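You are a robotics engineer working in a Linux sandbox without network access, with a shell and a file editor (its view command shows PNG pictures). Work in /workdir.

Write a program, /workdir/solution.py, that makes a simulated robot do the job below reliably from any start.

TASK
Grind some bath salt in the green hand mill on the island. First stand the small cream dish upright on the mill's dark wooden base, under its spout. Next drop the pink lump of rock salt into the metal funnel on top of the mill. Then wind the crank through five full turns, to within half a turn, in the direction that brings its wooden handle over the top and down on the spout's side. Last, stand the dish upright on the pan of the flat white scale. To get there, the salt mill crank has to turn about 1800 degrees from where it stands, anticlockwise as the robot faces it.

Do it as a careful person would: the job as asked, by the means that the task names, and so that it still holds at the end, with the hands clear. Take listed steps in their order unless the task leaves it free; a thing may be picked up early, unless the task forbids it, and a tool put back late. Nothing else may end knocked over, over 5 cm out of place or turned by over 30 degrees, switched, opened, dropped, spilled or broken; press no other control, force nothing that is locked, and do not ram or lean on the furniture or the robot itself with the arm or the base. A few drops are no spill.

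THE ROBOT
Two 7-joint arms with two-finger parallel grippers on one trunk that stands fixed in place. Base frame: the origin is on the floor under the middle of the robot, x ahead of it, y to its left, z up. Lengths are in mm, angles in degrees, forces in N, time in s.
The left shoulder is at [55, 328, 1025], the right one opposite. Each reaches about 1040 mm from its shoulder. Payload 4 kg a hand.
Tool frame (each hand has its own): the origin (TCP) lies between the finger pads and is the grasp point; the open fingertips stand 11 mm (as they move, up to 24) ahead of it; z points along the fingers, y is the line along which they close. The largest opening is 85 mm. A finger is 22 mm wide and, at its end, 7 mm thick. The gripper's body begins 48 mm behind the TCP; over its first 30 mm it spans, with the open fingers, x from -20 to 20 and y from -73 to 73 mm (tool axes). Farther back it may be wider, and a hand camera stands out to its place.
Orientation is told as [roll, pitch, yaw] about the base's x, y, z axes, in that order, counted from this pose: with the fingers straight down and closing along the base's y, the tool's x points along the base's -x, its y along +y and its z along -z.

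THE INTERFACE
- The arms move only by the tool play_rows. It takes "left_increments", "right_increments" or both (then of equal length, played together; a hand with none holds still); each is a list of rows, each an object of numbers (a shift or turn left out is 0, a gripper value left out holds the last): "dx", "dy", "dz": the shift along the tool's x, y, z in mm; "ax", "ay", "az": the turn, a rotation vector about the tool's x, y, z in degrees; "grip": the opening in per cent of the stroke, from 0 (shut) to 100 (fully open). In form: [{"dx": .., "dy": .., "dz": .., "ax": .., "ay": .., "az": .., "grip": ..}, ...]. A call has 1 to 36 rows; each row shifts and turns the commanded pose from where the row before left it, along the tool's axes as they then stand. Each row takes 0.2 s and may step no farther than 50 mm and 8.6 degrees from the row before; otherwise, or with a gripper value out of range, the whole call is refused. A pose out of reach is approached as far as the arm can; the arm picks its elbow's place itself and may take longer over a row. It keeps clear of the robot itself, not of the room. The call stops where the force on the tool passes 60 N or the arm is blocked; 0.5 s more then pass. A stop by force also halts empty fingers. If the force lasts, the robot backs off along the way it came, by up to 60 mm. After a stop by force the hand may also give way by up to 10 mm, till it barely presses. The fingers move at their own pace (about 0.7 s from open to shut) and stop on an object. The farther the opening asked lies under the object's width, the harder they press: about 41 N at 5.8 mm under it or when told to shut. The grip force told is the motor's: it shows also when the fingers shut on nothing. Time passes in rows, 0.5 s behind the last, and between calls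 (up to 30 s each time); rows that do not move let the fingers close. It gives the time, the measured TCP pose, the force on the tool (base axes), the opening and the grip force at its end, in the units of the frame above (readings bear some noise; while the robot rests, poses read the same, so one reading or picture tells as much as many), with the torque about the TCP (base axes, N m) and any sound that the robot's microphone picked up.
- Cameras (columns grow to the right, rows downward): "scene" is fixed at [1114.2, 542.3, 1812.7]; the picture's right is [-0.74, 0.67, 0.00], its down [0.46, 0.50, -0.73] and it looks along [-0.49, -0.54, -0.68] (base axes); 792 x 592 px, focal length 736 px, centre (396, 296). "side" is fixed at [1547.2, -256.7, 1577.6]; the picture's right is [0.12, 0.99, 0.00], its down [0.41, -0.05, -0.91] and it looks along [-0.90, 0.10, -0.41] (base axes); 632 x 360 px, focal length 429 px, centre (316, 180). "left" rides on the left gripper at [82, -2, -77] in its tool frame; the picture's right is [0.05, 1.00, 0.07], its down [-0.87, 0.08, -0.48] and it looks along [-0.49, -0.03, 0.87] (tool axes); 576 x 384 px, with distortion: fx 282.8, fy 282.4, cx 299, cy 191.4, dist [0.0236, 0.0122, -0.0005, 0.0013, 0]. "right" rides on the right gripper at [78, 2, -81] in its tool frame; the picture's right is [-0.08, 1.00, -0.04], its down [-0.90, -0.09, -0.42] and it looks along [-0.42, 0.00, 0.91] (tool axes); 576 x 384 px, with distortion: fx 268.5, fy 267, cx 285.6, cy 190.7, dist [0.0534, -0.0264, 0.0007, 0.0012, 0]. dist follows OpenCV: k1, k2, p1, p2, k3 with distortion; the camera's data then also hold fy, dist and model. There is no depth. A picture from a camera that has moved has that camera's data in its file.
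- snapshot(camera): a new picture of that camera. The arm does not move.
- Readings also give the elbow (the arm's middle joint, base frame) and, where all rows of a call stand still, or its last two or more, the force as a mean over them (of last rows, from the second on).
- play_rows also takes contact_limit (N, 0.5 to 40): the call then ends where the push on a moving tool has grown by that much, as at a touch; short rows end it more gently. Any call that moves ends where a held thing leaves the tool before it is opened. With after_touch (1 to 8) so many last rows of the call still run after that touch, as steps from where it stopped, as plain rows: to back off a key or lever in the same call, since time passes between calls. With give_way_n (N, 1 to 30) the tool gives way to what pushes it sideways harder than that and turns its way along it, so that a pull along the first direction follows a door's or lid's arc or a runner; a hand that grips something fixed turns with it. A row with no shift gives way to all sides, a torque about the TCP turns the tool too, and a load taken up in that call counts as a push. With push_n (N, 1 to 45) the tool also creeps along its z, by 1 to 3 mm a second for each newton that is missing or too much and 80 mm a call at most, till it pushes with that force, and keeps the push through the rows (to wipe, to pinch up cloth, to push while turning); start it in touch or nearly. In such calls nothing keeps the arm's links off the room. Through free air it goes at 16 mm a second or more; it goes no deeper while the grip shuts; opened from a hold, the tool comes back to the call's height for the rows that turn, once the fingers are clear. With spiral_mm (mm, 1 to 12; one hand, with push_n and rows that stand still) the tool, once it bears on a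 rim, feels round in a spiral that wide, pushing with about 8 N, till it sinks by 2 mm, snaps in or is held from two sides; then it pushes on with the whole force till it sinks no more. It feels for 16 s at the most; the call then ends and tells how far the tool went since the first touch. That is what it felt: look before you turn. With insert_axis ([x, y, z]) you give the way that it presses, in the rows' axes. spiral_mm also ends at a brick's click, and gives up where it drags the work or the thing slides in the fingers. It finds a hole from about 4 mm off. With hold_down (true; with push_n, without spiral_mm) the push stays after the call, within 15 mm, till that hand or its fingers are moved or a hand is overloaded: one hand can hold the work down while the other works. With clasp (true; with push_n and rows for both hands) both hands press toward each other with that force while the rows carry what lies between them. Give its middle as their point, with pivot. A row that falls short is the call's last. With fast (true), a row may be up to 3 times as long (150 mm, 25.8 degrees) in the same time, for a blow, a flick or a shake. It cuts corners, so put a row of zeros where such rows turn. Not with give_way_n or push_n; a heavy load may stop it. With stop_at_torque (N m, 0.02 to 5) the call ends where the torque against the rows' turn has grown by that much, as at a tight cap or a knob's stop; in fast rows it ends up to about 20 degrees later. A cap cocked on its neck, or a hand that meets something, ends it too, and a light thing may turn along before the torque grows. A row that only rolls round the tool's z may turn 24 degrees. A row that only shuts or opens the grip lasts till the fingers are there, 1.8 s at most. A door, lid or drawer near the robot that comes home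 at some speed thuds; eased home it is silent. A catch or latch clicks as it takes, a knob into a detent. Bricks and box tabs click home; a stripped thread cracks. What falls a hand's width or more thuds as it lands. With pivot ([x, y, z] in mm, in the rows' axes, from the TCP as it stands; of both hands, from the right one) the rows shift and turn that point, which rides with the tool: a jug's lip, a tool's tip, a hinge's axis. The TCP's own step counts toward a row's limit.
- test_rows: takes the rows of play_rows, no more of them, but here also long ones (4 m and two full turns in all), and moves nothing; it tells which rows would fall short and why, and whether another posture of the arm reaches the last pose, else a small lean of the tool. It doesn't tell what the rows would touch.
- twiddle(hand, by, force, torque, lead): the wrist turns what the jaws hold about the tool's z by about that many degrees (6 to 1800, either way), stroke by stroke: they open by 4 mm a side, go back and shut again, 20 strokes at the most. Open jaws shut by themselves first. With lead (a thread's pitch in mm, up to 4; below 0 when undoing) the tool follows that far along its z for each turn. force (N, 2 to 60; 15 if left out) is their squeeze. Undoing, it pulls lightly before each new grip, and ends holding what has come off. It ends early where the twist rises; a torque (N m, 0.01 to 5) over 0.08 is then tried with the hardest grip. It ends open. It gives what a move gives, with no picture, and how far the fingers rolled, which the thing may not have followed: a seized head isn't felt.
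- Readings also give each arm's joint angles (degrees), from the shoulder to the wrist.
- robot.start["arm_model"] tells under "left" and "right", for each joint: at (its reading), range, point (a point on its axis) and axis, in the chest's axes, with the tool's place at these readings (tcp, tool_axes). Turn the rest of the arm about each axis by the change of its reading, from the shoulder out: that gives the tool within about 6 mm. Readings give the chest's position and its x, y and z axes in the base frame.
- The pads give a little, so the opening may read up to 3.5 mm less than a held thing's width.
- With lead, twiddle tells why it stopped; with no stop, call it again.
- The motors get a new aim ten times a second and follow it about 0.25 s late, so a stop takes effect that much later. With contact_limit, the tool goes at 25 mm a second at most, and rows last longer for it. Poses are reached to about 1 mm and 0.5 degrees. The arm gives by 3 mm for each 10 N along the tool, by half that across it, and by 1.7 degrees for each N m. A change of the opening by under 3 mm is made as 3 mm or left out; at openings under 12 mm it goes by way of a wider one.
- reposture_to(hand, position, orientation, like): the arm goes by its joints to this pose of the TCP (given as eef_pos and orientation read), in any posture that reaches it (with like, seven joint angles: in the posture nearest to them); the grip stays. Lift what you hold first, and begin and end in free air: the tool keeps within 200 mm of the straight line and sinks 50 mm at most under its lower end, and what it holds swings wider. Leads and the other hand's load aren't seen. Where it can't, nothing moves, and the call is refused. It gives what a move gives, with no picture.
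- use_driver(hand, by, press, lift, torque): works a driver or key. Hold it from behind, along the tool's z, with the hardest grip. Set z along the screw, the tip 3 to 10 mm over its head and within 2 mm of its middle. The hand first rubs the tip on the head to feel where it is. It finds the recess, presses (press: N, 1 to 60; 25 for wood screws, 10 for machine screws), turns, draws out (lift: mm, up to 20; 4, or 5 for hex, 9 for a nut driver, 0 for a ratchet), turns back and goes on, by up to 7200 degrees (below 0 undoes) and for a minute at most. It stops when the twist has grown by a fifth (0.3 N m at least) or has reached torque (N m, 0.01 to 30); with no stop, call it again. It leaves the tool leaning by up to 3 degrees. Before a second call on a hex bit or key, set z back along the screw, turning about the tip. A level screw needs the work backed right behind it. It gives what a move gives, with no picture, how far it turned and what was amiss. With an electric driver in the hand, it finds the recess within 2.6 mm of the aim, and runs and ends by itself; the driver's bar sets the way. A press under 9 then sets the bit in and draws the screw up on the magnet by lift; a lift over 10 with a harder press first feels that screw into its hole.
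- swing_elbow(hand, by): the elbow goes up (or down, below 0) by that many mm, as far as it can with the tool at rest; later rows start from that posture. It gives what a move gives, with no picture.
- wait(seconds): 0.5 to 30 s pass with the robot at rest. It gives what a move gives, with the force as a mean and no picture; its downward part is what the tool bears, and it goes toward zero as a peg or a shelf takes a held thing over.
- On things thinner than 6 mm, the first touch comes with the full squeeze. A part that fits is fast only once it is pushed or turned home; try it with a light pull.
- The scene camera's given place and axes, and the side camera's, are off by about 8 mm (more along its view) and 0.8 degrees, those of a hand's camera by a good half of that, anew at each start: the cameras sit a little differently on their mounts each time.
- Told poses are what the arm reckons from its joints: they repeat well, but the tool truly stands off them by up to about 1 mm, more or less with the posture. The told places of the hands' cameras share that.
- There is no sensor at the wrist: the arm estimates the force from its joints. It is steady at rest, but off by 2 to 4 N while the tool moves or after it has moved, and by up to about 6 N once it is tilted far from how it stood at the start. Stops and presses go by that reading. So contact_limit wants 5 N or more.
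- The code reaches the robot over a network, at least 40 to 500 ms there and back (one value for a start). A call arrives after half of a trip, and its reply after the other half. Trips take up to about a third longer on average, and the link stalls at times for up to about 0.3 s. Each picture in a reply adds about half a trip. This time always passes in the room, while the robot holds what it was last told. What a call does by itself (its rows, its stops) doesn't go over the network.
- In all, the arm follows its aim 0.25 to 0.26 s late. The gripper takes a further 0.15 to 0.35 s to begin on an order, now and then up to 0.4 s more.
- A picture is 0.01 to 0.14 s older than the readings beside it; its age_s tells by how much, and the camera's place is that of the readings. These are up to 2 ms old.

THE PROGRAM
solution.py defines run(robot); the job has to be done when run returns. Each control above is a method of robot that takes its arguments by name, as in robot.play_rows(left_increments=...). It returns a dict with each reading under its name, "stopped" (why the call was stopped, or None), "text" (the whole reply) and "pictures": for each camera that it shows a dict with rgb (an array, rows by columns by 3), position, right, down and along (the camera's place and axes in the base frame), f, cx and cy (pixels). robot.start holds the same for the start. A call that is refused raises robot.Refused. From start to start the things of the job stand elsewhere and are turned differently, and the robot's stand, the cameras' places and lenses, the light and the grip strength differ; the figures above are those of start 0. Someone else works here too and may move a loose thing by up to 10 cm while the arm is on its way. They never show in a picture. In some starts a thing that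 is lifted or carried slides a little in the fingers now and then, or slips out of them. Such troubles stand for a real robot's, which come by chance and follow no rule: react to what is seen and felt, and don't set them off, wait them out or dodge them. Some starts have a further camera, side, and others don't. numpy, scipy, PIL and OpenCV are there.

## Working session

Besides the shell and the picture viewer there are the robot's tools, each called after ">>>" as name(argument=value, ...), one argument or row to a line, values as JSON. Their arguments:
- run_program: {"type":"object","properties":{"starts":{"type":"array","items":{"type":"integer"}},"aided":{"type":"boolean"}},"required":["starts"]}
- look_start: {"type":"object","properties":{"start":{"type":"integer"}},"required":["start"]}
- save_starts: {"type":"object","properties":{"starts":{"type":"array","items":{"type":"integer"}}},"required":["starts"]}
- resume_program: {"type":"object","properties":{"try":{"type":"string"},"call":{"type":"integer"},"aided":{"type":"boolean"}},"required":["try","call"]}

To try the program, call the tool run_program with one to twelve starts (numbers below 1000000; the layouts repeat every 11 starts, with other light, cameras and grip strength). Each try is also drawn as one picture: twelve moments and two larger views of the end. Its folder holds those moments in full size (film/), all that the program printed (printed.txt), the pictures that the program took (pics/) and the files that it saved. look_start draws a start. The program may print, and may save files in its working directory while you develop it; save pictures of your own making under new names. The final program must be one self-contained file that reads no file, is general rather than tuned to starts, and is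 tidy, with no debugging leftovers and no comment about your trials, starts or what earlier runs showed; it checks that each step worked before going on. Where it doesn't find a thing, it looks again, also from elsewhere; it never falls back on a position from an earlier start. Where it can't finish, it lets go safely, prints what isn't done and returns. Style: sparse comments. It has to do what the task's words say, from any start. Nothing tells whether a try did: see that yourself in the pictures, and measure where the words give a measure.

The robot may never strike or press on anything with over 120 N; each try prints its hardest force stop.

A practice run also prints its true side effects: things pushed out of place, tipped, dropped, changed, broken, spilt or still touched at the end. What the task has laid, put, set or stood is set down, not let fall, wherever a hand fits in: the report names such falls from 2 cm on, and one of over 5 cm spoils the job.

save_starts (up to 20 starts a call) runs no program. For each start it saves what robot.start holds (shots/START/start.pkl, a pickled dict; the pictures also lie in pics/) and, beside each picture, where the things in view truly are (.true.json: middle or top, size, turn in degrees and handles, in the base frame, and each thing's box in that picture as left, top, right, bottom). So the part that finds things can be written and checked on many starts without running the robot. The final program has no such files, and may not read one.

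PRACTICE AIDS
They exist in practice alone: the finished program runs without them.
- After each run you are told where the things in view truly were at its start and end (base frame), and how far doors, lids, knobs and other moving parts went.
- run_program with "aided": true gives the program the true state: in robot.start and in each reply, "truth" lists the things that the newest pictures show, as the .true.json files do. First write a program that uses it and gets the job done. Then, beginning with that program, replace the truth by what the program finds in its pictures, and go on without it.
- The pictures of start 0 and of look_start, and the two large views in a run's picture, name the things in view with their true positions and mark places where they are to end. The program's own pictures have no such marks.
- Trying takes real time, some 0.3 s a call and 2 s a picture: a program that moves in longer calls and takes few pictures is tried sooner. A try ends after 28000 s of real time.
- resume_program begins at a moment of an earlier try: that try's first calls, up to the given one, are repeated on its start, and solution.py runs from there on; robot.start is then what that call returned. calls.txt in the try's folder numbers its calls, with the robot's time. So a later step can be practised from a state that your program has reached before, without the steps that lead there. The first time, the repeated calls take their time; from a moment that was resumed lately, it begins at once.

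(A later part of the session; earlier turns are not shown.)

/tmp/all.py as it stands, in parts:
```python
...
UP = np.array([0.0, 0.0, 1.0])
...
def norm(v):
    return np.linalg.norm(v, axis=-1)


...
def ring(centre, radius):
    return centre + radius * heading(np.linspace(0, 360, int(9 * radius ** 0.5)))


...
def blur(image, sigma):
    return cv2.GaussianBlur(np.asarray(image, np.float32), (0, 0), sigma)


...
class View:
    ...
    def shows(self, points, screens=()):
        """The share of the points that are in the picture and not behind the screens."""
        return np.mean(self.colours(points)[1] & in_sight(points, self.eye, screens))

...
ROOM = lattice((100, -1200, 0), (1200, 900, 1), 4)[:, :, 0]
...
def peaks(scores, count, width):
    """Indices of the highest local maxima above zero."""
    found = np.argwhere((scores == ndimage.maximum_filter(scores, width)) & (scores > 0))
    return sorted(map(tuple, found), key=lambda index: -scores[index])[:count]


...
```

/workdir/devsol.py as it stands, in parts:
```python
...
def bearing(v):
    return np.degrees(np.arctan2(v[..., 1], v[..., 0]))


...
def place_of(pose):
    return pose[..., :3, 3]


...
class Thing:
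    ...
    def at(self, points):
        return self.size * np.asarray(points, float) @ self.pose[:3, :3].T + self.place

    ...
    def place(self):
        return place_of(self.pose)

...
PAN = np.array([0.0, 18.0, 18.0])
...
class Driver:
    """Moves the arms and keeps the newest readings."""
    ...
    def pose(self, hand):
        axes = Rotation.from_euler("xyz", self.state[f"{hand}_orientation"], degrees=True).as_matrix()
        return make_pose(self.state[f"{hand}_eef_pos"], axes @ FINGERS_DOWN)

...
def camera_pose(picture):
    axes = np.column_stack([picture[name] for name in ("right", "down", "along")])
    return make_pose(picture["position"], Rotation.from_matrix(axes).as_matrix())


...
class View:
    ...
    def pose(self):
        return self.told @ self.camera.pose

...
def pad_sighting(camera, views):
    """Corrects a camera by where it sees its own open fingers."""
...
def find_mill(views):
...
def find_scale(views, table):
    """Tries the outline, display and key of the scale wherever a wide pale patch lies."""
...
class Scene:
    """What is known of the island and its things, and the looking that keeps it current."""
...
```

>>> run_program(
  starts=[1069,2070,3071,4072,5073,6074,7075,8076,9077,10078,11079,12080],
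)

```text
start 1069: the program ran to its end; ended at 470 s after 236 calls; force stops 0; side effects: none; picture: runs/021_start1069/film.png
truly, at the start (base frame, mm): salt dish middle [543.0, -305.0, 912.0], turned 116.0 degrees; stand under the mill's chute top [687.0, -93.0, 907.0], turned -145.0 degrees; rock salt lump middle [463.0, -487.0, 901.0], turned -137.0 degrees; salt mill middle [711.0, -128.0, 1020.0], turned -145.0 degrees; salt mill crank middle [653.0, -217.0, 1119.0], turned to 0.0 degrees (shut 0.0, open 360.0); herb scale pan top [231.0, -739.0, 909.0], turned -139.0 degrees; granite pestle middle [258.0, -503.0, 909.0], turned 39.0 degrees; resin tear middle [569.0, -449.0, 904.0], turned 95.0 degrees; resin tear middle [550.0, -493.0, 904.0], turned 90.0 degrees; resin tear middle [530.0, -536.0, 904.0], turned 121.0 degrees; lump tray middle [572.0, -503.0, 900.0], turned -115.0 degrees; granite mortar middle [404.0, -618.0, 927.0], turned 41.0 degrees
truly, at the end (base frame, mm): salt dish middle [232.0, -739.0, 930.0], turned 132.0 degrees; stand under the mill's chute top [687.0, -93.0, 907.0], turned -145.0 degrees; rock salt lump middle [12679.0, 48188.0, -99999.0], turned -78.0 degrees; salt mill middle [712.0, -128.0, 1020.0], turned -145.0 degrees; salt mill crank middle [654.0, -219.0, 1119.0], turned to 1798.3 degrees (shut 0.0, open 360.0); herb scale pan top [231.0, -739.0, 909.0], turned -139.0 degrees; granite mortar middle [404.0, -618.0, 927.0], turned 41.0 degrees; granite pestle middle [258.0, -503.0, 909.0], turned 39.0 degrees
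truly, parts that move: salt mill crank turns from 0 (shut) to 360 (open) degrees: 0 at the start, 0 to 1798.3 on the way, 1798.3 at the end; sealer arm turns from 0 (shut) to 20 (open) degrees: -0 at the start, -0 to -0 on the way, -0 at the end; herb scale tare button slides from 0 (shut) to 2 (open) mm: -0 at the start, -0 to -0 on the way, -0 at the end; sachets drawer slides from 0 (shut) to 274 (open) mm: 0 at the start, 0 to 0 on the way, 0 at the end; salt drawer slides from 0 (shut) to 274 (open) mm: 0 at the start, 0 to 0 on the way, 0 at the end; labels drawer slides from 0 (shut) to 274 (open) mm: -0 at the start, -0 to -0 on the way, -0 at the end
Done.

start 2070: the program ran to its end; ended at 517 s after 257 calls; force stops 0; side effects: none; picture: runs/021_start2070/film.png
truly, at the start (base frame, mm): salt dish middle [543.0, -305.0, 912.0], turned 116.0 degrees; stand under the mill's chute top [687.0, -93.0, 907.0], turned -145.0 degrees; rock salt lump middle [463.0, -487.0, 901.0], turned -137.0 degrees; salt mill middle [711.0, -128.0, 1020.0], turned -145.0 degrees; salt mill crank middle [653.0, -217.0, 1119.0], turned to 0.0 degrees (shut 0.0, open 360.0); herb scale pan top [231.0, -739.0, 909.0], turned -139.0 degrees; granite pestle middle [258.0, -503.0, 909.0], turned 39.0 degrees; resin tear middle [569.0, -449.0, 904.0], turned 95.0 degrees; resin tear middle [550.0, -493.0, 904.0], turned 90.0 degrees; resin tear middle [530.0, -536.0, 904.0], turned 121.0 degrees; lump tray middle [572.0, -503.0, 900.0], turned -115.0 degrees; granite mortar middle [404.0, -618.0, 927.0], turned 41.0 degrees
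truly, at the end (base frame, mm): salt dish middle [231.0, -741.0, 930.0], turned 133.0 degrees; stand under the mill's chute top [687.0, -93.0, 907.0], turned -145.0 degrees; rock salt lump middle [12672.0, 48181.0, -100009.0], turned -46.0 degrees; salt mill middle [711.0, -129.0, 1020.0], turned -145.0 degrees; salt mill crank middle [654.0, -220.0, 1119.0], turned to 1798.6 degrees (shut 0.0, open 360.0); herb scale pan top [231.0, -739.0, 909.0], turned -139.0 degrees; granite mortar middle [404.0, -618.0, 927.0], turned 41.0 degrees; granite pestle middle [258.0, -503.0, 909.0], turned 39.0 degrees
truly, parts that move: salt mill crank turns from 0 (shut) to 360 (open) degrees: 0 at the start, -0.1 to 1798.6 on the way, 1798.6 at the end; herb scale tare button slides from 0 (shut) to 2 (open) mm: -0 at the start, -0 to -0 on the way, -0 at the end; sachets drawer slides from 0 (shut) to 274 (open) mm: 0 at the start, 0 to 0 on the way, 0 at the end; salt drawer slides from 0 (shut) to 274 (open) mm: 0 at the start, 0 to 0 on the way, 0 at the end; labels drawer slides from 0 (shut) to 274 (open) mm: -0 at the start, -0 to -0 on the way, -0 at the end; sealer arm turns from 0 (shut) to 20 (open) degrees: -0 at the start, -0 to -0 on the way, -0 at the end
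Done.

start 3071: the program ran to its end; ended at 467 s after 236 calls; force stops 0; side effects: none; picture: runs/021_start3071/film.png
truly, at the start (base frame, mm): salt dish middle [543.0, -305.0, 912.0], turned 116.0 degrees; stand under the mill's chute top [687.0, -93.0, 907.0], turned -145.0 degrees; rock salt lump middle [463.0, -487.0, 901.0], turned -137.0 degrees; salt mill middle [711.0, -128.0, 1020.0], turned -145.0 degrees; salt mill crank middle [653.0, -217.0, 1119.0], turned to 0.0 degrees (shut 0.0, open 360.0); herb scale pan top [231.0, -739.0, 909.0], turned -139.0 degrees; granite pestle middle [258.0, -503.0, 909.0], turned 39.0 degrees; resin tear middle [569.0, -449.0, 904.0], turned 95.0 degrees; resin tear middle [550.0, -493.0, 904.0], turned 90.0 degrees; resin tear middle [530.0, -536.0, 904.0], turned 121.0 degrees; lump tray middle [572.0, -503.0, 900.0], turned -115.0 degrees; granite mortar middle [404.0, -618.0, 927.0], turned 41.0 degrees
truly, at the end (base frame, mm): salt dish middle [232.0, -739.0, 930.0], turned 132.0 degrees; stand under the mill's chute top [687.0, -93.0, 907.0], turned -145.0 degrees; rock salt lump middle [12683.0, 48183.0, -100002.0], turned -105.0 degrees; salt mill middle [712.0, -129.0, 1020.0], turned -145.0 degrees; salt mill crank middle [654.0, -220.0, 1119.0], turned to 1798.4 degrees (shut 0.0, open 360.0); herb scale pan top [231.0, -739.0, 909.0], turned -139.0 degrees; granite mortar middle [404.0, -618.0, 927.0], turned 41.0 degrees; granite pestle middle [258.0, -503.0, 909.0], turned 39.0 degrees
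truly, parts that move: salt mill crank turns from 0 (shut) to 360 (open) degrees: 0 at the start, 0 to 1798.4 on the way, 1798.4 at the end; herb scale tare button slides from 0 (shut) to 2 (open) mm: -0 at the start, -0 to -0 on the way, -0 at the end; sachets drawer slides from 0 (shut) to 274 (open) mm: 0 at the start, 0 to 0 on the way, 0 at the end; salt drawer slides from 0 (shut) to 274 (open) mm: 0 at the start, 0 to 0 on the way, 0 at the end; labels drawer slides from 0 (shut) to 274 (open) mm: -0 at the start, -0 to -0 on the way, -0 at the end; sealer arm turns from 0 (shut) to 20 (open) degrees: -0 at the start, -0 to -0 on the way, -0 at the end
Done.

start 4072: the program ran to its end; ended at 442 s after 236 calls; force stops 0; side effects: none; picture: runs/021_start4072/film.png
truly, at the start (base frame, mm): salt dish middle [543.0, -305.0, 912.0], turned 116.0 degrees; stand under the mill's chute top [687.0, -93.0, 907.0], turned -145.0 degrees; rock salt lump middle [463.0, -487.0, 901.0], turned -137.0 degrees; salt mill middle [711.0, -128.0, 1020.0], turned -145.0 degrees; salt mill crank middle [653.0, -217.0, 1119.0], turned to 0.0 degrees (shut 0.0, open 360.0); herb scale pan top [231.0, -739.0, 909.0], turned -139.0 degrees; granite pestle middle [258.0, -503.0, 909.0], turned 39.0 degrees; resin tear middle [569.0, -449.0, 904.0], turned 95.0 degrees; resin tear middle [550.0, -493.0, 904.0], turned 90.0 degrees; resin tear middle [530.0, -536.0, 904.0], turned 121.0 degrees; lump tray middle [572.0, -503.0, 900.0], turned -115.0 degrees; granite mortar middle [404.0, -618.0, 927.0], turned 41.0 degrees
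truly, at the end (base frame, mm): salt dish middle [231.0, -740.0, 930.0], turned 134.0 degrees; stand under the mill's chute top [687.0, -93.0, 907.0], turned -146.0 degrees; rock salt lump middle [12677.0, 48198.0, -100005.0], turned -162.0 degrees; salt mill middle [711.0, -128.0, 1020.0], turned -146.0 degrees; salt mill crank middle [653.0, -218.0, 1119.0], turned to 1799.4 degrees (shut 0.0, open 360.0); herb scale pan top [231.0, -739.0, 909.0], turned -139.0 degrees; granite mortar middle [404.0, -618.0, 927.0], turned 41.0 degrees; granite pestle middle [258.0, -503.0, 909.0], turned 39.0 degrees
truly, parts that move: salt mill crank turns from 0 (shut) to 360 (open) degrees: 0 at the start, 0 to 1799.4 on the way, 1799.4 at the end; herb scale tare button slides from 0 (shut) to 2 (open) mm: -0 at the start, -0 to -0 on the way, -0 at the end; sachets drawer slides from 0 (shut) to 274 (open) mm: 0 at the start, 0 to 0 on the way, 0 at the end; salt drawer slides from 0 (shut) to 274 (open) mm: 0 at the start, 0 to 0 on the way, 0 at the end; labels drawer slides from 0 (shut) to 274 (open) mm: -0 at the start, -0 to -0 on the way, -0 at the end; sealer arm turns from 0 (shut) to 20 (open) degrees: -0 at the start, -0 to -0 on the way, -0 at the end
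Done.

start 5073: the program ran to its end; ended at 499 s after 236 calls; force stops 0; side effects: none; picture: runs/021_start5073/film.png
truly, at the start (base frame, mm): salt dish middle [543.0, -305.0, 912.0], turned 116.0 degrees; stand under the mill's chute top [687.0, -93.0, 907.0], turned -145.0 degrees; rock salt lump middle [463.0, -487.0, 901.0], turned -137.0 degrees; salt mill middle [711.0, -128.0, 1020.0], turned -145.0 degrees; salt mill crank middle [653.0, -217.0, 1119.0], turned to 0.0 degrees (shut 0.0, open 360.0); herb scale pan top [231.0, -739.0, 909.0], turned -139.0 degrees; granite pestle middle [258.0, -503.0, 909.0], turned 39.0 degrees; resin tear middle [569.0, -449.0, 904.0], turned 95.0 degrees; resin tear middle [550.0, -493.0, 904.0], turned 90.0 degrees; resin tear middle [530.0, -536.0, 904.0], turned 121.0 degrees; lump tray middle [572.0, -503.0, 900.0], turned -115.0 degrees; granite mortar middle [404.0, -618.0, 927.0], turned 41.0 degrees
truly, at the end (base frame, mm): salt dish middle [233.0, -740.0, 930.0], turned 139.0 degrees; stand under the mill's chute top [687.0, -93.0, 907.0], turned -145.0 degrees; rock salt lump middle [12679.0, 48188.0, -99999.0], turned -75.0 degrees; salt mill middle [712.0, -129.0, 1020.0], turned -145.0 degrees; salt mill crank middle [653.0, -218.0, 1119.0], turned to 1799.9 degrees (shut 0.0, open 360.0); herb scale pan top [231.0, -739.0, 909.0], turned -139.0 degrees; granite mortar middle [404.0, -618.0, 927.0], turned 41.0 degrees; granite pestle middle [258.0, -503.0, 909.0], turned 39.0 degrees
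truly, parts that move: salt mill crank turns from 0 (shut) to 360 (open) degrees: 0 at the start, 0 to 1799.9 on the way, 1799.9 at the end; herb scale tare button slides from 0 (shut) to 2 (open) mm: -0 at the start, -0 to -0 on the way, -0 at the end; sealer arm turns from 0 (shut) to 20 (open) degrees: -0 at the start, -0 to -0 on the way, -0 at the end; sachets drawer slides from 0 (shut) to 274 (open) mm: 0 at the start, 0 to 0 on the way, 0 at the end; salt drawer slides from 0 (shut) to 274 (open) mm: 0 at the start, 0 to 0 on the way, 0 at the end; labels drawer slides from 0 (shut) to 274 (open) mm: -0 at the start, -0 to -0 on the way, -0 at the end
Done.

start 6074: the program ran to its end; ended at 517 s after 240 calls; force stops 0; side effects: none; picture: runs/021_start6074/film.png
truly, at the start (base frame, mm): salt dish middle [543.0, -305.0, 912.0], turned 116.0 degrees; stand under the mill's chute top [687.0, -93.0, 907.0], turned -145.0 degrees; rock salt lump middle [463.0, -487.0, 901.0], turned -137.0 degrees; salt mill middle [711.0, -128.0, 1020.0], turned -145.0 degrees; salt mill crank middle [653.0, -217.0, 1119.0], turned to 0.0 degrees (shut 0.0, open 360.0); herb scale pan top [231.0, -739.0, 909.0], turned -139.0 degrees; granite pestle middle [258.0, -503.0, 909.0], turned 39.0 degrees; resin tear middle [569.0, -449.0, 904.0], turned 95.0 degrees; resin tear middle [550.0, -493.0, 904.0], turned 90.0 degrees; resin tear middle [530.0, -536.0, 904.0], turned 121.0 degrees; lump tray middle [572.0, -503.0, 900.0], turned -115.0 degrees; granite mortar middle [404.0, -618.0, 927.0], turned 41.0 degrees
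truly, at the end (base frame, mm): salt dish middle [231.0, -740.0, 930.0], turned 131.0 degrees; stand under the mill's chute top [688.0, -93.0, 907.0], turned -146.0 degrees; rock salt lump middle [12668.0, 48188.0, -100009.0], turned 94.0 degrees; salt mill middle [712.0, -129.0, 1020.0], turned -146.0 degrees; salt mill crank middle [654.0, -219.0, 1119.0], turned to 1798.9 degrees (shut 0.0, open 360.0); herb scale pan top [231.0, -739.0, 909.0], turned -139.0 degrees; granite mortar middle [404.0, -618.0, 927.0], turned 41.0 degrees; granite pestle middle [258.0, -503.0, 909.0], turned 39.0 degrees
truly, parts that move: salt mill crank turns from 0 (shut) to 360 (open) degrees: 0 at the start, 0 to 1798.9 on the way, 1798.9 at the end; herb scale tare button slides from 0 (shut) to 2 (open) mm: -0 at the start, -0 to -0 on the way, -0 at the end; sachets drawer slides from 0 (shut) to 274 (open) mm: 0 at the start, 0 to 0 on the way, 0 at the end; salt drawer slides from 0 (shut) to 274 (open) mm: 0 at the start, 0 to 0 on the way, 0 at the end; labels drawer slides from 0 (shut) to 274 (open) mm: -0 at the start, -0 to -0 on the way, -0 at the end; sealer arm turns from 0 (shut) to 20 (open) degrees: -0 at the start, -0 to -0 on the way, -0 at the end
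Done.

start 7075: the program ran to its end; ended at 450 s after 233 calls; force stops 0; side effects: none; picture: runs/021_start7075/film.png
truly, at the start (base frame, mm): salt dish middle [543.0, -305.0, 912.0], turned 116.0 degrees; stand under the mill's chute top [687.0, -93.0, 907.0], turned -145.0 degrees; rock salt lump middle [463.0, -487.0, 901.0], turned -137.0 degrees; salt mill middle [711.0, -128.0, 1020.0], turned -145.0 degrees; salt mill crank middle [653.0, -217.0, 1119.0], turned to 0.0 degrees (shut 0.0, open 360.0); herb scale pan top [231.0, -739.0, 909.0], turned -139.0 degrees; granite pestle middle [258.0, -503.0, 909.0], turned 39.0 degrees; resin tear middle [569.0, -449.0, 904.0], turned 95.0 degrees; resin tear middle [550.0, -493.0, 904.0], turned 90.0 degrees; resin tear middle [530.0, -536.0, 904.0], turned 121.0 degrees; lump tray middle [572.0, -503.0, 900.0], turned -115.0 degrees; granite mortar middle [404.0, -618.0, 927.0], turned 41.0 degrees
truly, at the end (base frame, mm): salt dish middle [232.0, -739.0, 930.0], turned 127.0 degrees; stand under the mill's chute top [688.0, -94.0, 907.0], turned -145.0 degrees; rock salt lump middle [12678.0, 48188.0, -99999.0], turned -99.0 degrees; salt mill middle [712.0, -129.0, 1020.0], turned -145.0 degrees; salt mill crank middle [654.0, -218.0, 1119.0], turned to 1800.0 degrees (shut 0.0, open 360.0); herb scale pan top [231.0, -739.0, 909.0], turned -139.0 degrees; granite mortar middle [404.0, -618.0, 927.0], turned 41.0 degrees; granite pestle middle [258.0, -503.0, 909.0], turned 39.0 degrees
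truly, parts that move: salt mill crank turns from 0 (shut) to 360 (open) degrees: 0 at the start, -0.4 to 1800 on the way, 1800 at the end; herb scale tare button slides from 0 (shut) to 2 (open) mm: -0 at the start, -0 to -0 on the way, -0 at the end; sachets drawer slides from 0 (shut) to 274 (open) mm: 0 at the start, 0 to 0 on the way, 0 at the end; salt drawer slides from 0 (shut) to 274 (open) mm: 0 at the start, 0 to 0 on the way, 0 at the end; labels drawer slides from 0 (shut) to 274 (open) mm: -0 at the start, -0 to -0 on the way, -0 at the end; sealer arm turns from 0 (shut) to 20 (open) degrees: -0 at the start, -0 to -0 on the way, -0 at the end
Done.

start 8076: the program ran to its end; ended at 461 s after 233 calls; force stops 0; side effects: none; picture: runs/021_start8076/film.png
truly, at the start (base frame, mm): salt dish middle [543.0, -305.0, 912.0], turned 116.0 degrees; stand under the mill's chute top [687.0, -93.0, 907.0], turned -145.0 degrees; rock salt lump middle [463.0, -487.0, 901.0], turned -137.0 degrees; salt mill middle [711.0, -128.0, 1020.0], turned -145.0 degrees; salt mill crank middle [653.0, -217.0, 1119.0], turned to 0.0 degrees (shut 0.0, open 360.0); herb scale pan top [231.0, -739.0, 909.0], turned -139.0 degrees; granite pestle middle [258.0, -503.0, 909.0], turned 39.0 degrees; resin tear middle [569.0, -449.0, 904.0], turned 95.0 degrees; resin tear middle [550.0, -493.0, 904.0], turned 90.0 degrees; resin tear middle [530.0, -536.0, 904.0], turned 121.0 degrees; lump tray middle [572.0, -503.0, 900.0], turned -115.0 degrees; granite mortar middle [404.0, -618.0, 927.0], turned 41.0 degrees
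truly, at the end (base frame, mm): salt dish middle [231.0, -738.0, 930.0], turned 128.0 degrees; stand under the mill's chute top [687.0, -94.0, 907.0], turned -145.0 degrees; rock salt lump middle [12684.0, 48193.0, -100001.0], turned -80.0 degrees; salt mill middle [712.0, -129.0, 1020.0], turned -145.0 degrees; salt mill crank middle [654.0, -219.0, 1119.0], turned to 1799.3 degrees (shut 0.0, open 360.0); herb scale pan top [231.0, -739.0, 909.0], turned -139.0 degrees; granite mortar middle [404.0, -618.0, 927.0], turned 41.0 degrees; granite pestle middle [258.0, -503.0, 909.0], turned 39.0 degrees
truly, parts that move: salt mill crank turns from 0 (shut) to 360 (open) degrees: 0 at the start, 0 to 1799.3 on the way, 1799.3 at the end; herb scale tare button slides from 0 (shut) to 2 (open) mm: -0 at the start, -0 to -0 on the way, -0 at the end; sachets drawer slides from 0 (shut) to 274 (open) mm: 0 at the start, 0 to 0 on the way, 0 at the end; salt drawer slides from 0 (shut) to 274 (open) mm: 0 at the start, 0 to 0 on the way, 0 at the end; labels drawer slides from 0 (shut) to 274 (open) mm: -0 at the start, -0 to -0 on the way, -0 at the end; sealer arm turns from 0 (shut) to 20 (open) degrees: -0 at the start, -0 to -0 on the way, -0 at the end
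Done.

start 9077: the program ran to its end; ended at 468 s after 235 calls; force stops 0; side effects: none; picture: runs/021_start9077/film.png
truly, at the start (base frame, mm): salt dish middle [543.0, -305.0, 912.0], turned 116.0 degrees; stand under the mill's chute top [687.0, -93.0, 907.0], turned -145.0 degrees; rock salt lump middle [463.0, -487.0, 901.0], turned -137.0 degrees; salt mill middle [711.0, -128.0, 1020.0], turned -145.0 degrees; salt mill crank middle [653.0, -217.0, 1119.0], turned to 0.0 degrees (shut 0.0, open 360.0); herb scale pan top [231.0, -739.0, 909.0], turned -139.0 degrees; granite pestle middle [258.0, -503.0, 909.0], turned 39.0 degrees; resin tear middle [569.0, -449.0, 904.0], turned 95.0 degrees; resin tear middle [550.0, -493.0, 904.0], turned 90.0 degrees; resin tear middle [530.0, -536.0, 904.0], turned 121.0 degrees; lump tray middle [572.0, -503.0, 900.0], turned -115.0 degrees; granite mortar middle [404.0, -618.0, 927.0], turned 41.0 degrees
truly, at the end (base frame, mm): salt dish middle [230.0, -739.0, 930.0], turned 131.0 degrees; stand under the mill's chute top [687.0, -93.0, 907.0], turned -146.0 degrees; rock salt lump middle [12683.0, 48183.0, -100002.0], turned -103.0 degrees; salt mill middle [712.0, -129.0, 1020.0], turned -146.0 degrees; salt mill crank middle [652.0, -217.0, 1119.0], turned to 1800.3 degrees (shut 0.0, open 360.0); herb scale pan top [231.0, -739.0, 909.0], turned -139.0 degrees; granite mortar middle [404.0, -618.0, 927.0], turned 41.0 degrees; granite pestle middle [258.0, -503.0, 909.0], turned 39.0 degrees
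truly, parts that move: salt mill crank turns from 0 (shut) to 360 (open) degrees: 0 at the start, -0.2 to 1800.3 on the way, 1800.3 at the end; herb scale tare button slides from 0 (shut) to 2 (open) mm: -0 at the start, -0 to -0 on the way, -0 at the end; sachets drawer slides from 0 (shut) to 274 (open) mm: 0 at the start, 0 to 0 on the way, 0 at the end; salt drawer slides from 0 (shut) to 274 (open) mm: 0 at the start, 0 to 0 on the way, 0 at the end; labels drawer slides from 0 (shut) to 274 (open) mm: -0 at the start, -0 to -0 on the way, -0 at the end; sealer arm turns from 0 (shut) to 20 (open) degrees: -0 at the start, -0 to -0 on the way, -0 at the end
Done.

start 10078: the program ran to its end; ended at 458 s after 236 calls; force stops 0; side effects: none; picture: runs/021_start10078/film.png
truly, at the start (base frame, mm): salt dish middle [543.0, -305.0, 912.0], turned 116.0 degrees; stand under the mill's chute top [687.0, -93.0, 907.0], turned -145.0 degrees; rock salt lump middle [463.0, -487.0, 901.0], turned -137.0 degrees; salt mill middle [711.0, -128.0, 1020.0], turned -145.0 degrees; salt mill crank middle [653.0, -217.0, 1119.0], turned to 0.0 degrees (shut 0.0, open 360.0); herb scale pan top [231.0, -739.0, 909.0], turned -139.0 degrees; granite pestle middle [258.0, -503.0, 909.0], turned 39.0 degrees; resin tear middle [569.0, -449.0, 904.0], turned 95.0 degrees; resin tear middle [550.0, -493.0, 904.0], turned 90.0 degrees; resin tear middle [530.0, -536.0, 904.0], turned 121.0 degrees; lump tray middle [572.0, -503.0, 900.0], turned -115.0 degrees; granite mortar middle [404.0, -618.0, 927.0], turned 41.0 degrees
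truly, at the end (base frame, mm): salt dish middle [231.0, -739.0, 930.0], turned 131.0 degrees; stand under the mill's chute top [687.0, -93.0, 907.0], turned -146.0 degrees; rock salt lump middle [12669.0, 48186.0, -100009.0], turned 107.0 degrees; salt mill middle [711.0, -128.0, 1020.0], turned -146.0 degrees; salt mill crank middle [653.0, -219.0, 1119.0], turned to 1798.5 degrees (shut 0.0, open 360.0); herb scale pan top [231.0, -739.0, 909.0], turned -139.0 degrees; granite mortar middle [404.0, -618.0, 927.0], turned 41.0 degrees; granite pestle middle [258.0, -503.0, 909.0], turned 39.0 degrees
truly, parts that move: salt mill crank turns from 0 (shut) to 360 (open) degrees: 0 at the start, 0 to 1798.5 on the way, 1798.5 at the end; herb scale tare button slides from 0 (shut) to 2 (open) mm: -0 at the start, -0 to -0 on the way, -0 at the end; sachets drawer slides from 0 (shut) to 274 (open) mm: 0 at the start, 0 to 0 on the way, 0 at the end; salt drawer slides from 0 (shut) to 274 (open) mm: 0 at the start, 0 to 0 on the way, 0 at the end; labels drawer slides from 0 (shut) to 274 (open) mm: -0 at the start, -0 to -0 on the way, -0 at the end; sealer arm turns from 0 (shut) to 20 (open) degrees: -0 at the start, -0 to -0 on the way, -0 at the end
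Done.

start 11079: the program ran to its end; ended at 483 s after 246 calls; force stops 0; side effects: none; picture: runs/021_start11079/film.png
truly, at the start (base frame, mm): salt dish middle [543.0, -305.0, 912.0], turned 116.0 degrees; stand under the mill's chute top [687.0, -93.0, 907.0], turned -145.0 degrees; rock salt lump middle [463.0, -487.0, 901.0], turned -137.0 degrees; salt mill middle [711.0, -128.0, 1020.0], turned -145.0 degrees; salt mill crank middle [653.0, -217.0, 1119.0], turned to 0.0 degrees (shut 0.0, open 360.0); herb scale pan top [231.0, -739.0, 909.0], turned -139.0 degrees; granite pestle middle [258.0, -503.0, 909.0], turned 39.0 degrees; resin tear middle [569.0, -449.0, 904.0], turned 95.0 degrees; resin tear middle [550.0, -493.0, 904.0], turned 90.0 degrees; resin tear middle [530.0, -536.0, 904.0], turned 121.0 degrees; lump tray middle [572.0, -503.0, 900.0], turned -115.0 degrees; granite mortar middle [404.0, -618.0, 927.0], turned 41.0 degrees
truly, at the end (base frame, mm): salt dish middle [234.0, -739.0, 930.0], turned 116.0 degrees; stand under the mill's chute top [687.0, -93.0, 907.0], turned -146.0 degrees; rock salt lump middle [12676.0, 48197.0, -100004.0], turned -147.0 degrees; salt mill middle [711.0, -129.0, 1020.0], turned -146.0 degrees; salt mill crank middle [653.0, -219.0, 1119.0], turned to 1799.0 degrees (shut 0.0, open 360.0); herb scale pan top [231.0, -739.0, 909.0], turned -139.0 degrees; granite mortar middle [404.0, -618.0, 927.0], turned 41.0 degrees; granite pestle middle [258.0, -503.0, 909.0], turned 39.0 degrees
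truly, parts that move: salt mill crank turns from 0 (shut) to 360 (open) degrees: 0 at the start, 0 to 1799 on the way, 1799 at the end; herb scale tare button slides from 0 (shut) to 2 (open) mm: -0 at the start, -0 to -0 on the way, -0 at the end; sachets drawer slides from 0 (shut) to 274 (open) mm: 0 at the start, 0 to 0 on the way, 0 at the end; salt drawer slides from 0 (shut) to 274 (open) mm: 0 at the start, 0 to 0 on the way, 0 at the end; labels drawer slides from 0 (shut) to 274 (open) mm: -0 at the start, -0 to -0 on the way, -0 at the end; sealer arm turns from 0 (shut) to 20 (open) degrees: -0 at the start, -0 to -0 on the way, -0 at the end
Trouble: the dish is no longer where it was.
Done.

start 12080: the program ran to its end; ended at 477 s after 256 calls; force stops 0; side effects: none; picture: runs/021_start12080/film.png
truly, at the start (base frame, mm): salt dish middle [543.0, -305.0, 912.0], turned 116.0 degrees; stand under the mill's chute top [687.0, -93.0, 907.0], turned -145.0 degrees; rock salt lump middle [463.0, -487.0, 901.0], turned -137.0 degrees; salt mill middle [711.0, -128.0, 1020.0], turned -145.0 degrees; salt mill crank middle [653.0, -217.0, 1119.0], turned to 0.0 degrees (shut 0.0, open 360.0); herb scale pan top [231.0, -739.0, 909.0], turned -139.0 degrees; granite pestle middle [258.0, -503.0, 909.0], turned 39.0 degrees; resin tear middle [569.0, -449.0, 904.0], turned 95.0 degrees; resin tear middle [550.0, -493.0, 904.0], turned 90.0 degrees; resin tear middle [530.0, -536.0, 904.0], turned 121.0 degrees; lump tray middle [572.0, -503.0, 900.0], turned -115.0 degrees; granite mortar middle [404.0, -618.0, 927.0], turned 41.0 degrees
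truly, at the end (base frame, mm): salt dish middle [231.0, -740.0, 930.0], turned 131.0 degrees; stand under the mill's chute top [687.0, -93.0, 907.0], turned -145.0 degrees; rock salt lump middle [12679.0, 48188.0, -99999.0], turned -69.0 degrees; salt mill middle [712.0, -129.0, 1020.0], turned -145.0 degrees; salt mill crank middle [654.0, -219.0, 1119.0], turned to 1798.6 degrees (shut 0.0, open 360.0); herb scale pan top [231.0, -739.0, 909.0], turned -139.0 degrees; granite mortar middle [404.0, -618.0, 927.0], turned 41.0 degrees; granite pestle middle [258.0, -503.0, 909.0], turned 39.0 degrees
truly, parts that move: salt mill crank turns from 0 (shut) to 360 (open) degrees: 0 at the start, -0.2 to 1798.6 on the way, 1798.6 at the end; herb scale tare button slides from 0 (shut) to 2 (open) mm: -0 at the start, -0 to -0 on the way, -0 at the end; sachets drawer slides from 0 (shut) to 274 (open) mm: 0 at the start, 0 to 0 on the way, 0 at the end; salt drawer slides from 0 (shut) to 274 (open) mm: 0 at the start, 0 to 0 on the way, 0 at the end; labels drawer slides from 0 (shut) to 274 (open) mm: -0 at the start, -0 to -0 on the way, -0 at the end; sealer arm turns from 0 (shut) to 20 (open) degrees: -0 at the start, -0 to -0 on the way, -0 at the end
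Done.
```

```bash
cd /workdir; for d in runs/021_start*; do echo "$d: $(cat $d/printed.txt | tr '\n' ' ' | cut -c1-300)"; done
```

```text
runs/021_start10078: Done. 
runs/021_start1069: Done. 
runs/021_start11079: Trouble: the dish is no longer where it was. Done. 
runs/021_start12080: Done. 
runs/021_start2070: Done. 
runs/021_start3071: Done. 
runs/021_start4072: Done. 
runs/021_start5073: Done. 
runs/021_start6074: Done. 
runs/021_start7075: Done. 
runs/021_start8076: Done. 
runs/021_start9077: Done. 
```

```bash
cd /workdir; md5sum solution.py; grep -c DBG solution.py; head -4 runs/021_start2070/calls.txt | cut -c1-200; for s in 1069 2070 12080 6074; do echo "== $s $(ls runs/021_start$s/pics/*.png | wc -l)"; grep snapshot runs/021_start$s/calls.txt | sed -E 's/snapshot|camera|[{}"=:(),]//g' | tr -s ' ' | cut -c1-22 | tr '\n' ';' | cut -c1-900; echo; done
```

```text
3cc03017fc662366ead00ceef21b42a2  solution.py
0
1 1.7 s play_rows
2 10.3 s reposture_to
3 11.7 s play_rows
4 13.3 s play_rows
== 1069 35
11 31.0 s ;14 35.8 s ;17 40.1 s ;22 50.2 s ;25 54.2 s ;28 58.4 s ;31 70.5 s ;34 77.2 s ;39 88.9 s ;42 93.4 s ;47 105.1 s ;50 116.3 s ;53 120.2 s ;57 135.7 s ;63 143.9 s ;66 155.1 s ;72 164.1 s ;76 173.8 s ;83 192.7 s ;90 208.8 s ;93 212.9 s ;96 219.6 s ;100 227.4 s ;201 374.0 s ;206 385.5 s ;209 392.2 s ;213 403.1 s ;218 423.1 s ;224 431.7 s ;228 451.2 s ;234 459.6 s ;

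== 2070 41
11 33.0 s ;14 37.1 s ;17 41.2 s ;22 52.1 s ;25 57.0 s ;28 61.9 s ;33 78.9 s ;36 83.2 s ;39 86.6 s ;43 93.2 s ;46 97.5 s ;49 101.1 s ;52 114.2 s ;55 120.9 s ;59 130.5 s ;62 136.1 s ;67 148.5 s ;70 161.7 s ;73 166.3 s ;77 183.3 s ;83 192.1 s ;86 202.3 s ;92 212.9 s ;96 224.2 s ;103 243.6 s ;110 256.7 s ;113 260.7 s ;116 266.8 s ;120 274.4 s ;221 427.2 s ;226 437.7 s ;229 443.9 s ;234 456.6 s ;239 476.5 s ;245 485.1 s ;249 502.6 s ;255 511.4 s ;

== 12080 41
11 30.1 s ;14 33.8 s ;17 38.2 s ;22 47.6 s ;25 52.0 s ;28 55.6 s ;33 70.5 s ;36 73.8 s ;39 77.6 s ;43 83.5 s ;46 86.6 s ;49 89.6 s ;52 103.5 s ;55 109.8 s ;59 119.1 s ;62 123.6 s ;66 133.9 s ;69 145.9 s ;72 150.2 s ;76 165.2 s ;82 173.7 s ;85 182.8 s ;91 191.4 s ;95 203.1 s ;102 222.4 s ;109 236.7 s ;112 241.0 s ;115 246.6 s ;119 253.5 s ;220 394.6 s ;226 405.7 s ;229 411.6 s ;233 421.6 s ;238 440.5 s ;244 448.1 s ;248 464.3 s ;254 472.5 s ;

== 6074 36
11 33.8 s ;14 38.4 s ;17 42.9 s ;22 54.5 s ;25 59.7 s ;28 64.3 s ;31 75.0 s ;34 82.2 s ;39 93.5 s ;42 98.5 s ;47 111.4 s ;50 122.4 s ;53 126.8 s ;57 142.3 s ;63 152.5 s ;66 164.1 s ;72 174.5 s ;76 185.9 s ;83 207.3 s ;90 225.7 s ;93 230.2 s ;96 236.6 s ;100 244.8 s ;201 412.8 s ;206 425.8 s ;209 433.4 s ;213 445.0 s ;216 449.6 s ;222 473.4 s ;228 483.4 s ;232 499.6 s ;238 509.6 s ;
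```

>>> save_starts(
  starts=[2070,12080,6074],
)

```text
shots/2070: start.pkl, pics/000_scene.true.json, pics/000_right.true.json, pics/000_left.true.json, pics/000_side.true.json
shots/12080: start.pkl, pics/000_scene.true.json, pics/000_right.true.json, pics/000_left.true.json, pics/000_side.true.json
shots/6074: start.pkl, pics/000_scene.true.json, pics/000_right.true.json, pics/000_left.true.json, pics/000_side.true.json
```

```bash
cd /workdir; ls runs/021_start2070/pics | head -14 | tr '\n' ' '; f=$(ls runs/021_start2070/pics/*.json | sed -n 6p); echo $f; cat $f | tr -d ' \n' | cut -c1-600; ls shots/2070
```

```text
000_left.json 000_left.png 000_right.json 000_right.png 000_scene.json 000_scene.png 000_side.json 000_side.png 014_left.json 014_left.png 018_left.json 018_left.png 022_left.json 022_left.png runs/021_start2070/pics/018_left.json
{"position":[587.1,421.2,1486.4],"right":[0.1819,-0.981,0.0677],"down":[-0.9732,-0.1894,-0.1301],"along":[0.1404,-0.0422,-0.9892],"f":255.6,"cx":297.6,"cy":202.1,"fy":255.7,"dist":[0.0325,-0.0171,-0.0015,-0.0002,0],"model":"radial","age_s":0.043}
pics
start.pkl
```

```bash
cd /workdir; export OMP_NUM_THREADS=1 OPENBLAS_NUM_THREADS=1; cat > t32.py <<'E'
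"""replays the survey's sweeps of a final-build run: t32.py RUN START..."""
import sys,glob,json,pickle,types
from devsol import *
from PIL import Image
def load(run,s):
    start=pickle.load(open(f'shots/{s}/start.pkl','rb')); sc=Scene(Driver(types.SimpleNamespace(start=start)))
    pics=[]
    for f in sorted(glob.glob(f'runs/{run}_start{s}/pics/*.png')):
        if '/000_' in f: continue
        p=json.load(open(f[:-3]+'json')); p['rgb']=np.array(Image.open(f).convert('RGB')); pics.append((f.split('_')[-1][:-4],p))
    return sc,pics
def view(sc,h,p): return View(sc.cameras[h],p['rgb'],camera_pose(p),85)
if __name__=='__main__':
  for s in sys.argv[2:]:
    sc,pics=load(sys.argv[1],s); print('==',s)
    V=[view(sc,*x) for x in pics[:6]]
    for c in sc.cameras.values(): pad_sighting(c,[v for v in V if v.camera is c])
    print([place_of(c.pose) for c in sc.cameras.values()])
    mill=find_mill(V); scale=mill and find_scale(V,mill.place[2])
    print(mill and (mill.place,bearing(mill.pose[:3,0]).round()), scale and scale.at(PAN))
    if not scale:
        V+=[view(sc,*x) for x in pics[6:12]]
        mill=mill or find_mill(V); scale=mill and find_scale(V,mill.place[2])
        print(mill and (mill.place,bearing(mill.pose[:3,0]).round()), scale and scale.at(PAN))
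E
python3 t32.py 021 2070 12080 6074
```

```text
== 2070
[array([ 0.6, -4. , -4.1]), array([-2.6, -1.1,  1.2])]
[3] mill [62. 38. 26.]
[6] scale [28. 26. 25. 31. 27. 24. 18. 15. 30. 23. 27. 25. 18. 17. 20. 30.]
(array([ 711.9, -131.2,  891.6]), -145.0) None
[10] scale [47. 81. 27. 28. 14. 15. 28. 26. 18. 17. 20. 23. 26. 22. 27. 24.]
(array([ 711.9, -131.2,  891.6]), -145.0) [ 229.3 -741.8  910.3]
== 12080
[array([-0.7, -2.3, -9.8]), array([-0. ,  0.4,  9.7])]
[14] mill [61. 37. 29.]
[16] scale [26. 23. 17. 14. 26. 24. 26. 31. 14. 16. 22. 25. 24. 28. 22. 23.]
(array([ 709.2, -129.2,  889.7]), -146.0) None
[22] scale [47. 76. 26. 23. 26. 26. 12. 13. 20. 21. 24. 21. 23. 23. 21. 20.]
(array([ 709.2, -129.2,  889.7]), -146.0) [ 226.5 -740.9  909.6]
== 6074
[array([-6.1, -0.4, -2.7]), array([-3.2,  3.1,  2.7])]
[25] mill [63. 38. 27.]
[27] scale [46. 74. 23. 35. 17. 16. 19. 21. 24. 20. 32. 26. 27. 27. 17. 13.]
(array([ 710.4, -126.7,  896.6]), -145.0) [ 235.1 -741.7  914.6]
```

```bash
cd /workdir; export OMP_NUM_THREADS=1 OPENBLAS_NUM_THREADS=1; cat > t33.py <<'E'
from t32 import *
rows=[]
for s in ('2070','12080'):
    sc,pics=load('021',s)
    V=[view(sc,*x) for x in pics[:6]]
    for c in sc.cameras.values(): pad_sighting(c,[v for v in V if v.camera is c])
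    centres=ROOM+(891+18)*UP; scores=np.zeros(centres.shape[:2])
    for v in V:
        colours, shown = v.colours(centres); blue = np.log(colours[..., 2] + 30)
        around = blur(blue * shown, 30) / np.maximum(blur(shown, 30), 1e-3)
        scores += blur(np.maximum(ndimage.minimum_filter((blue - around) * shown, 17), 0), 5)
    print(s,[(centres[i][:2].tolist(),round(float(scores[i]),2),[round(float(v.shows(ring(centres[i],60))),2) for v in V[3:]]) for i in peaks(scores,12,25) if norm(centres[i][:2]-[219,-725])<150], [round(float(scores[i]),2) for i in peaks(scores,12,25)])
    rows.append(np.hstack([cv2.resize(p['rgb'],None,fx=.7,fy=.7) for _,p in pics[3:6]]))
cv2.imwrite('v/a.png',np.vstack(rows)[...,::-1])
E
python3 t33.py
```

```text
2070 [] [0.23, 0.19, 0.11, 0.11, 0.11, 0.1, 0.1, 0.1, 0.09, 0.09, 0.09, 0.08]
12080 [([264.0, -732.0], 0.11, [0.87, 0.0, 0.0])] [0.45, 0.25, 0.19, 0.18, 0.15, 0.14, 0.14, 0.13, 0.12, 0.11, 0.11, 0.1]
```

View /workdir/v/a.png

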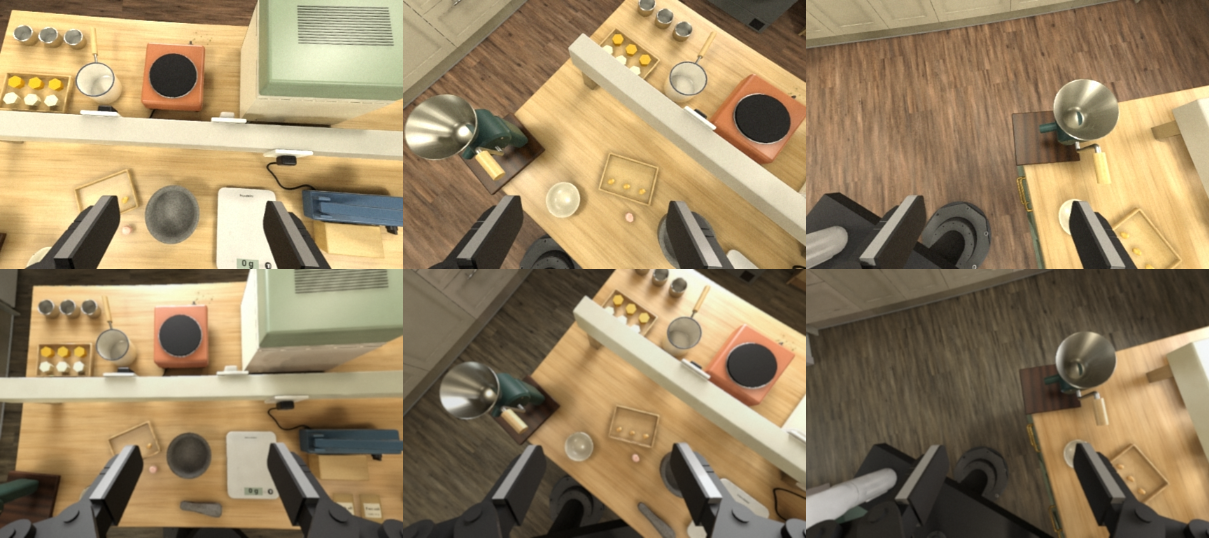

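```bash
cd /workdir; md5sum solution.py; grep -c -i dbg solution.py; python3 -c "print([s%11 for s in range(69,81)])"
```

```text
3cc03017fc662366ead00ceef21b42a2  solution.py
0
[3, 4, 5, 6, 7, 8, 9, 10, 0, 1, 2, 3]
```

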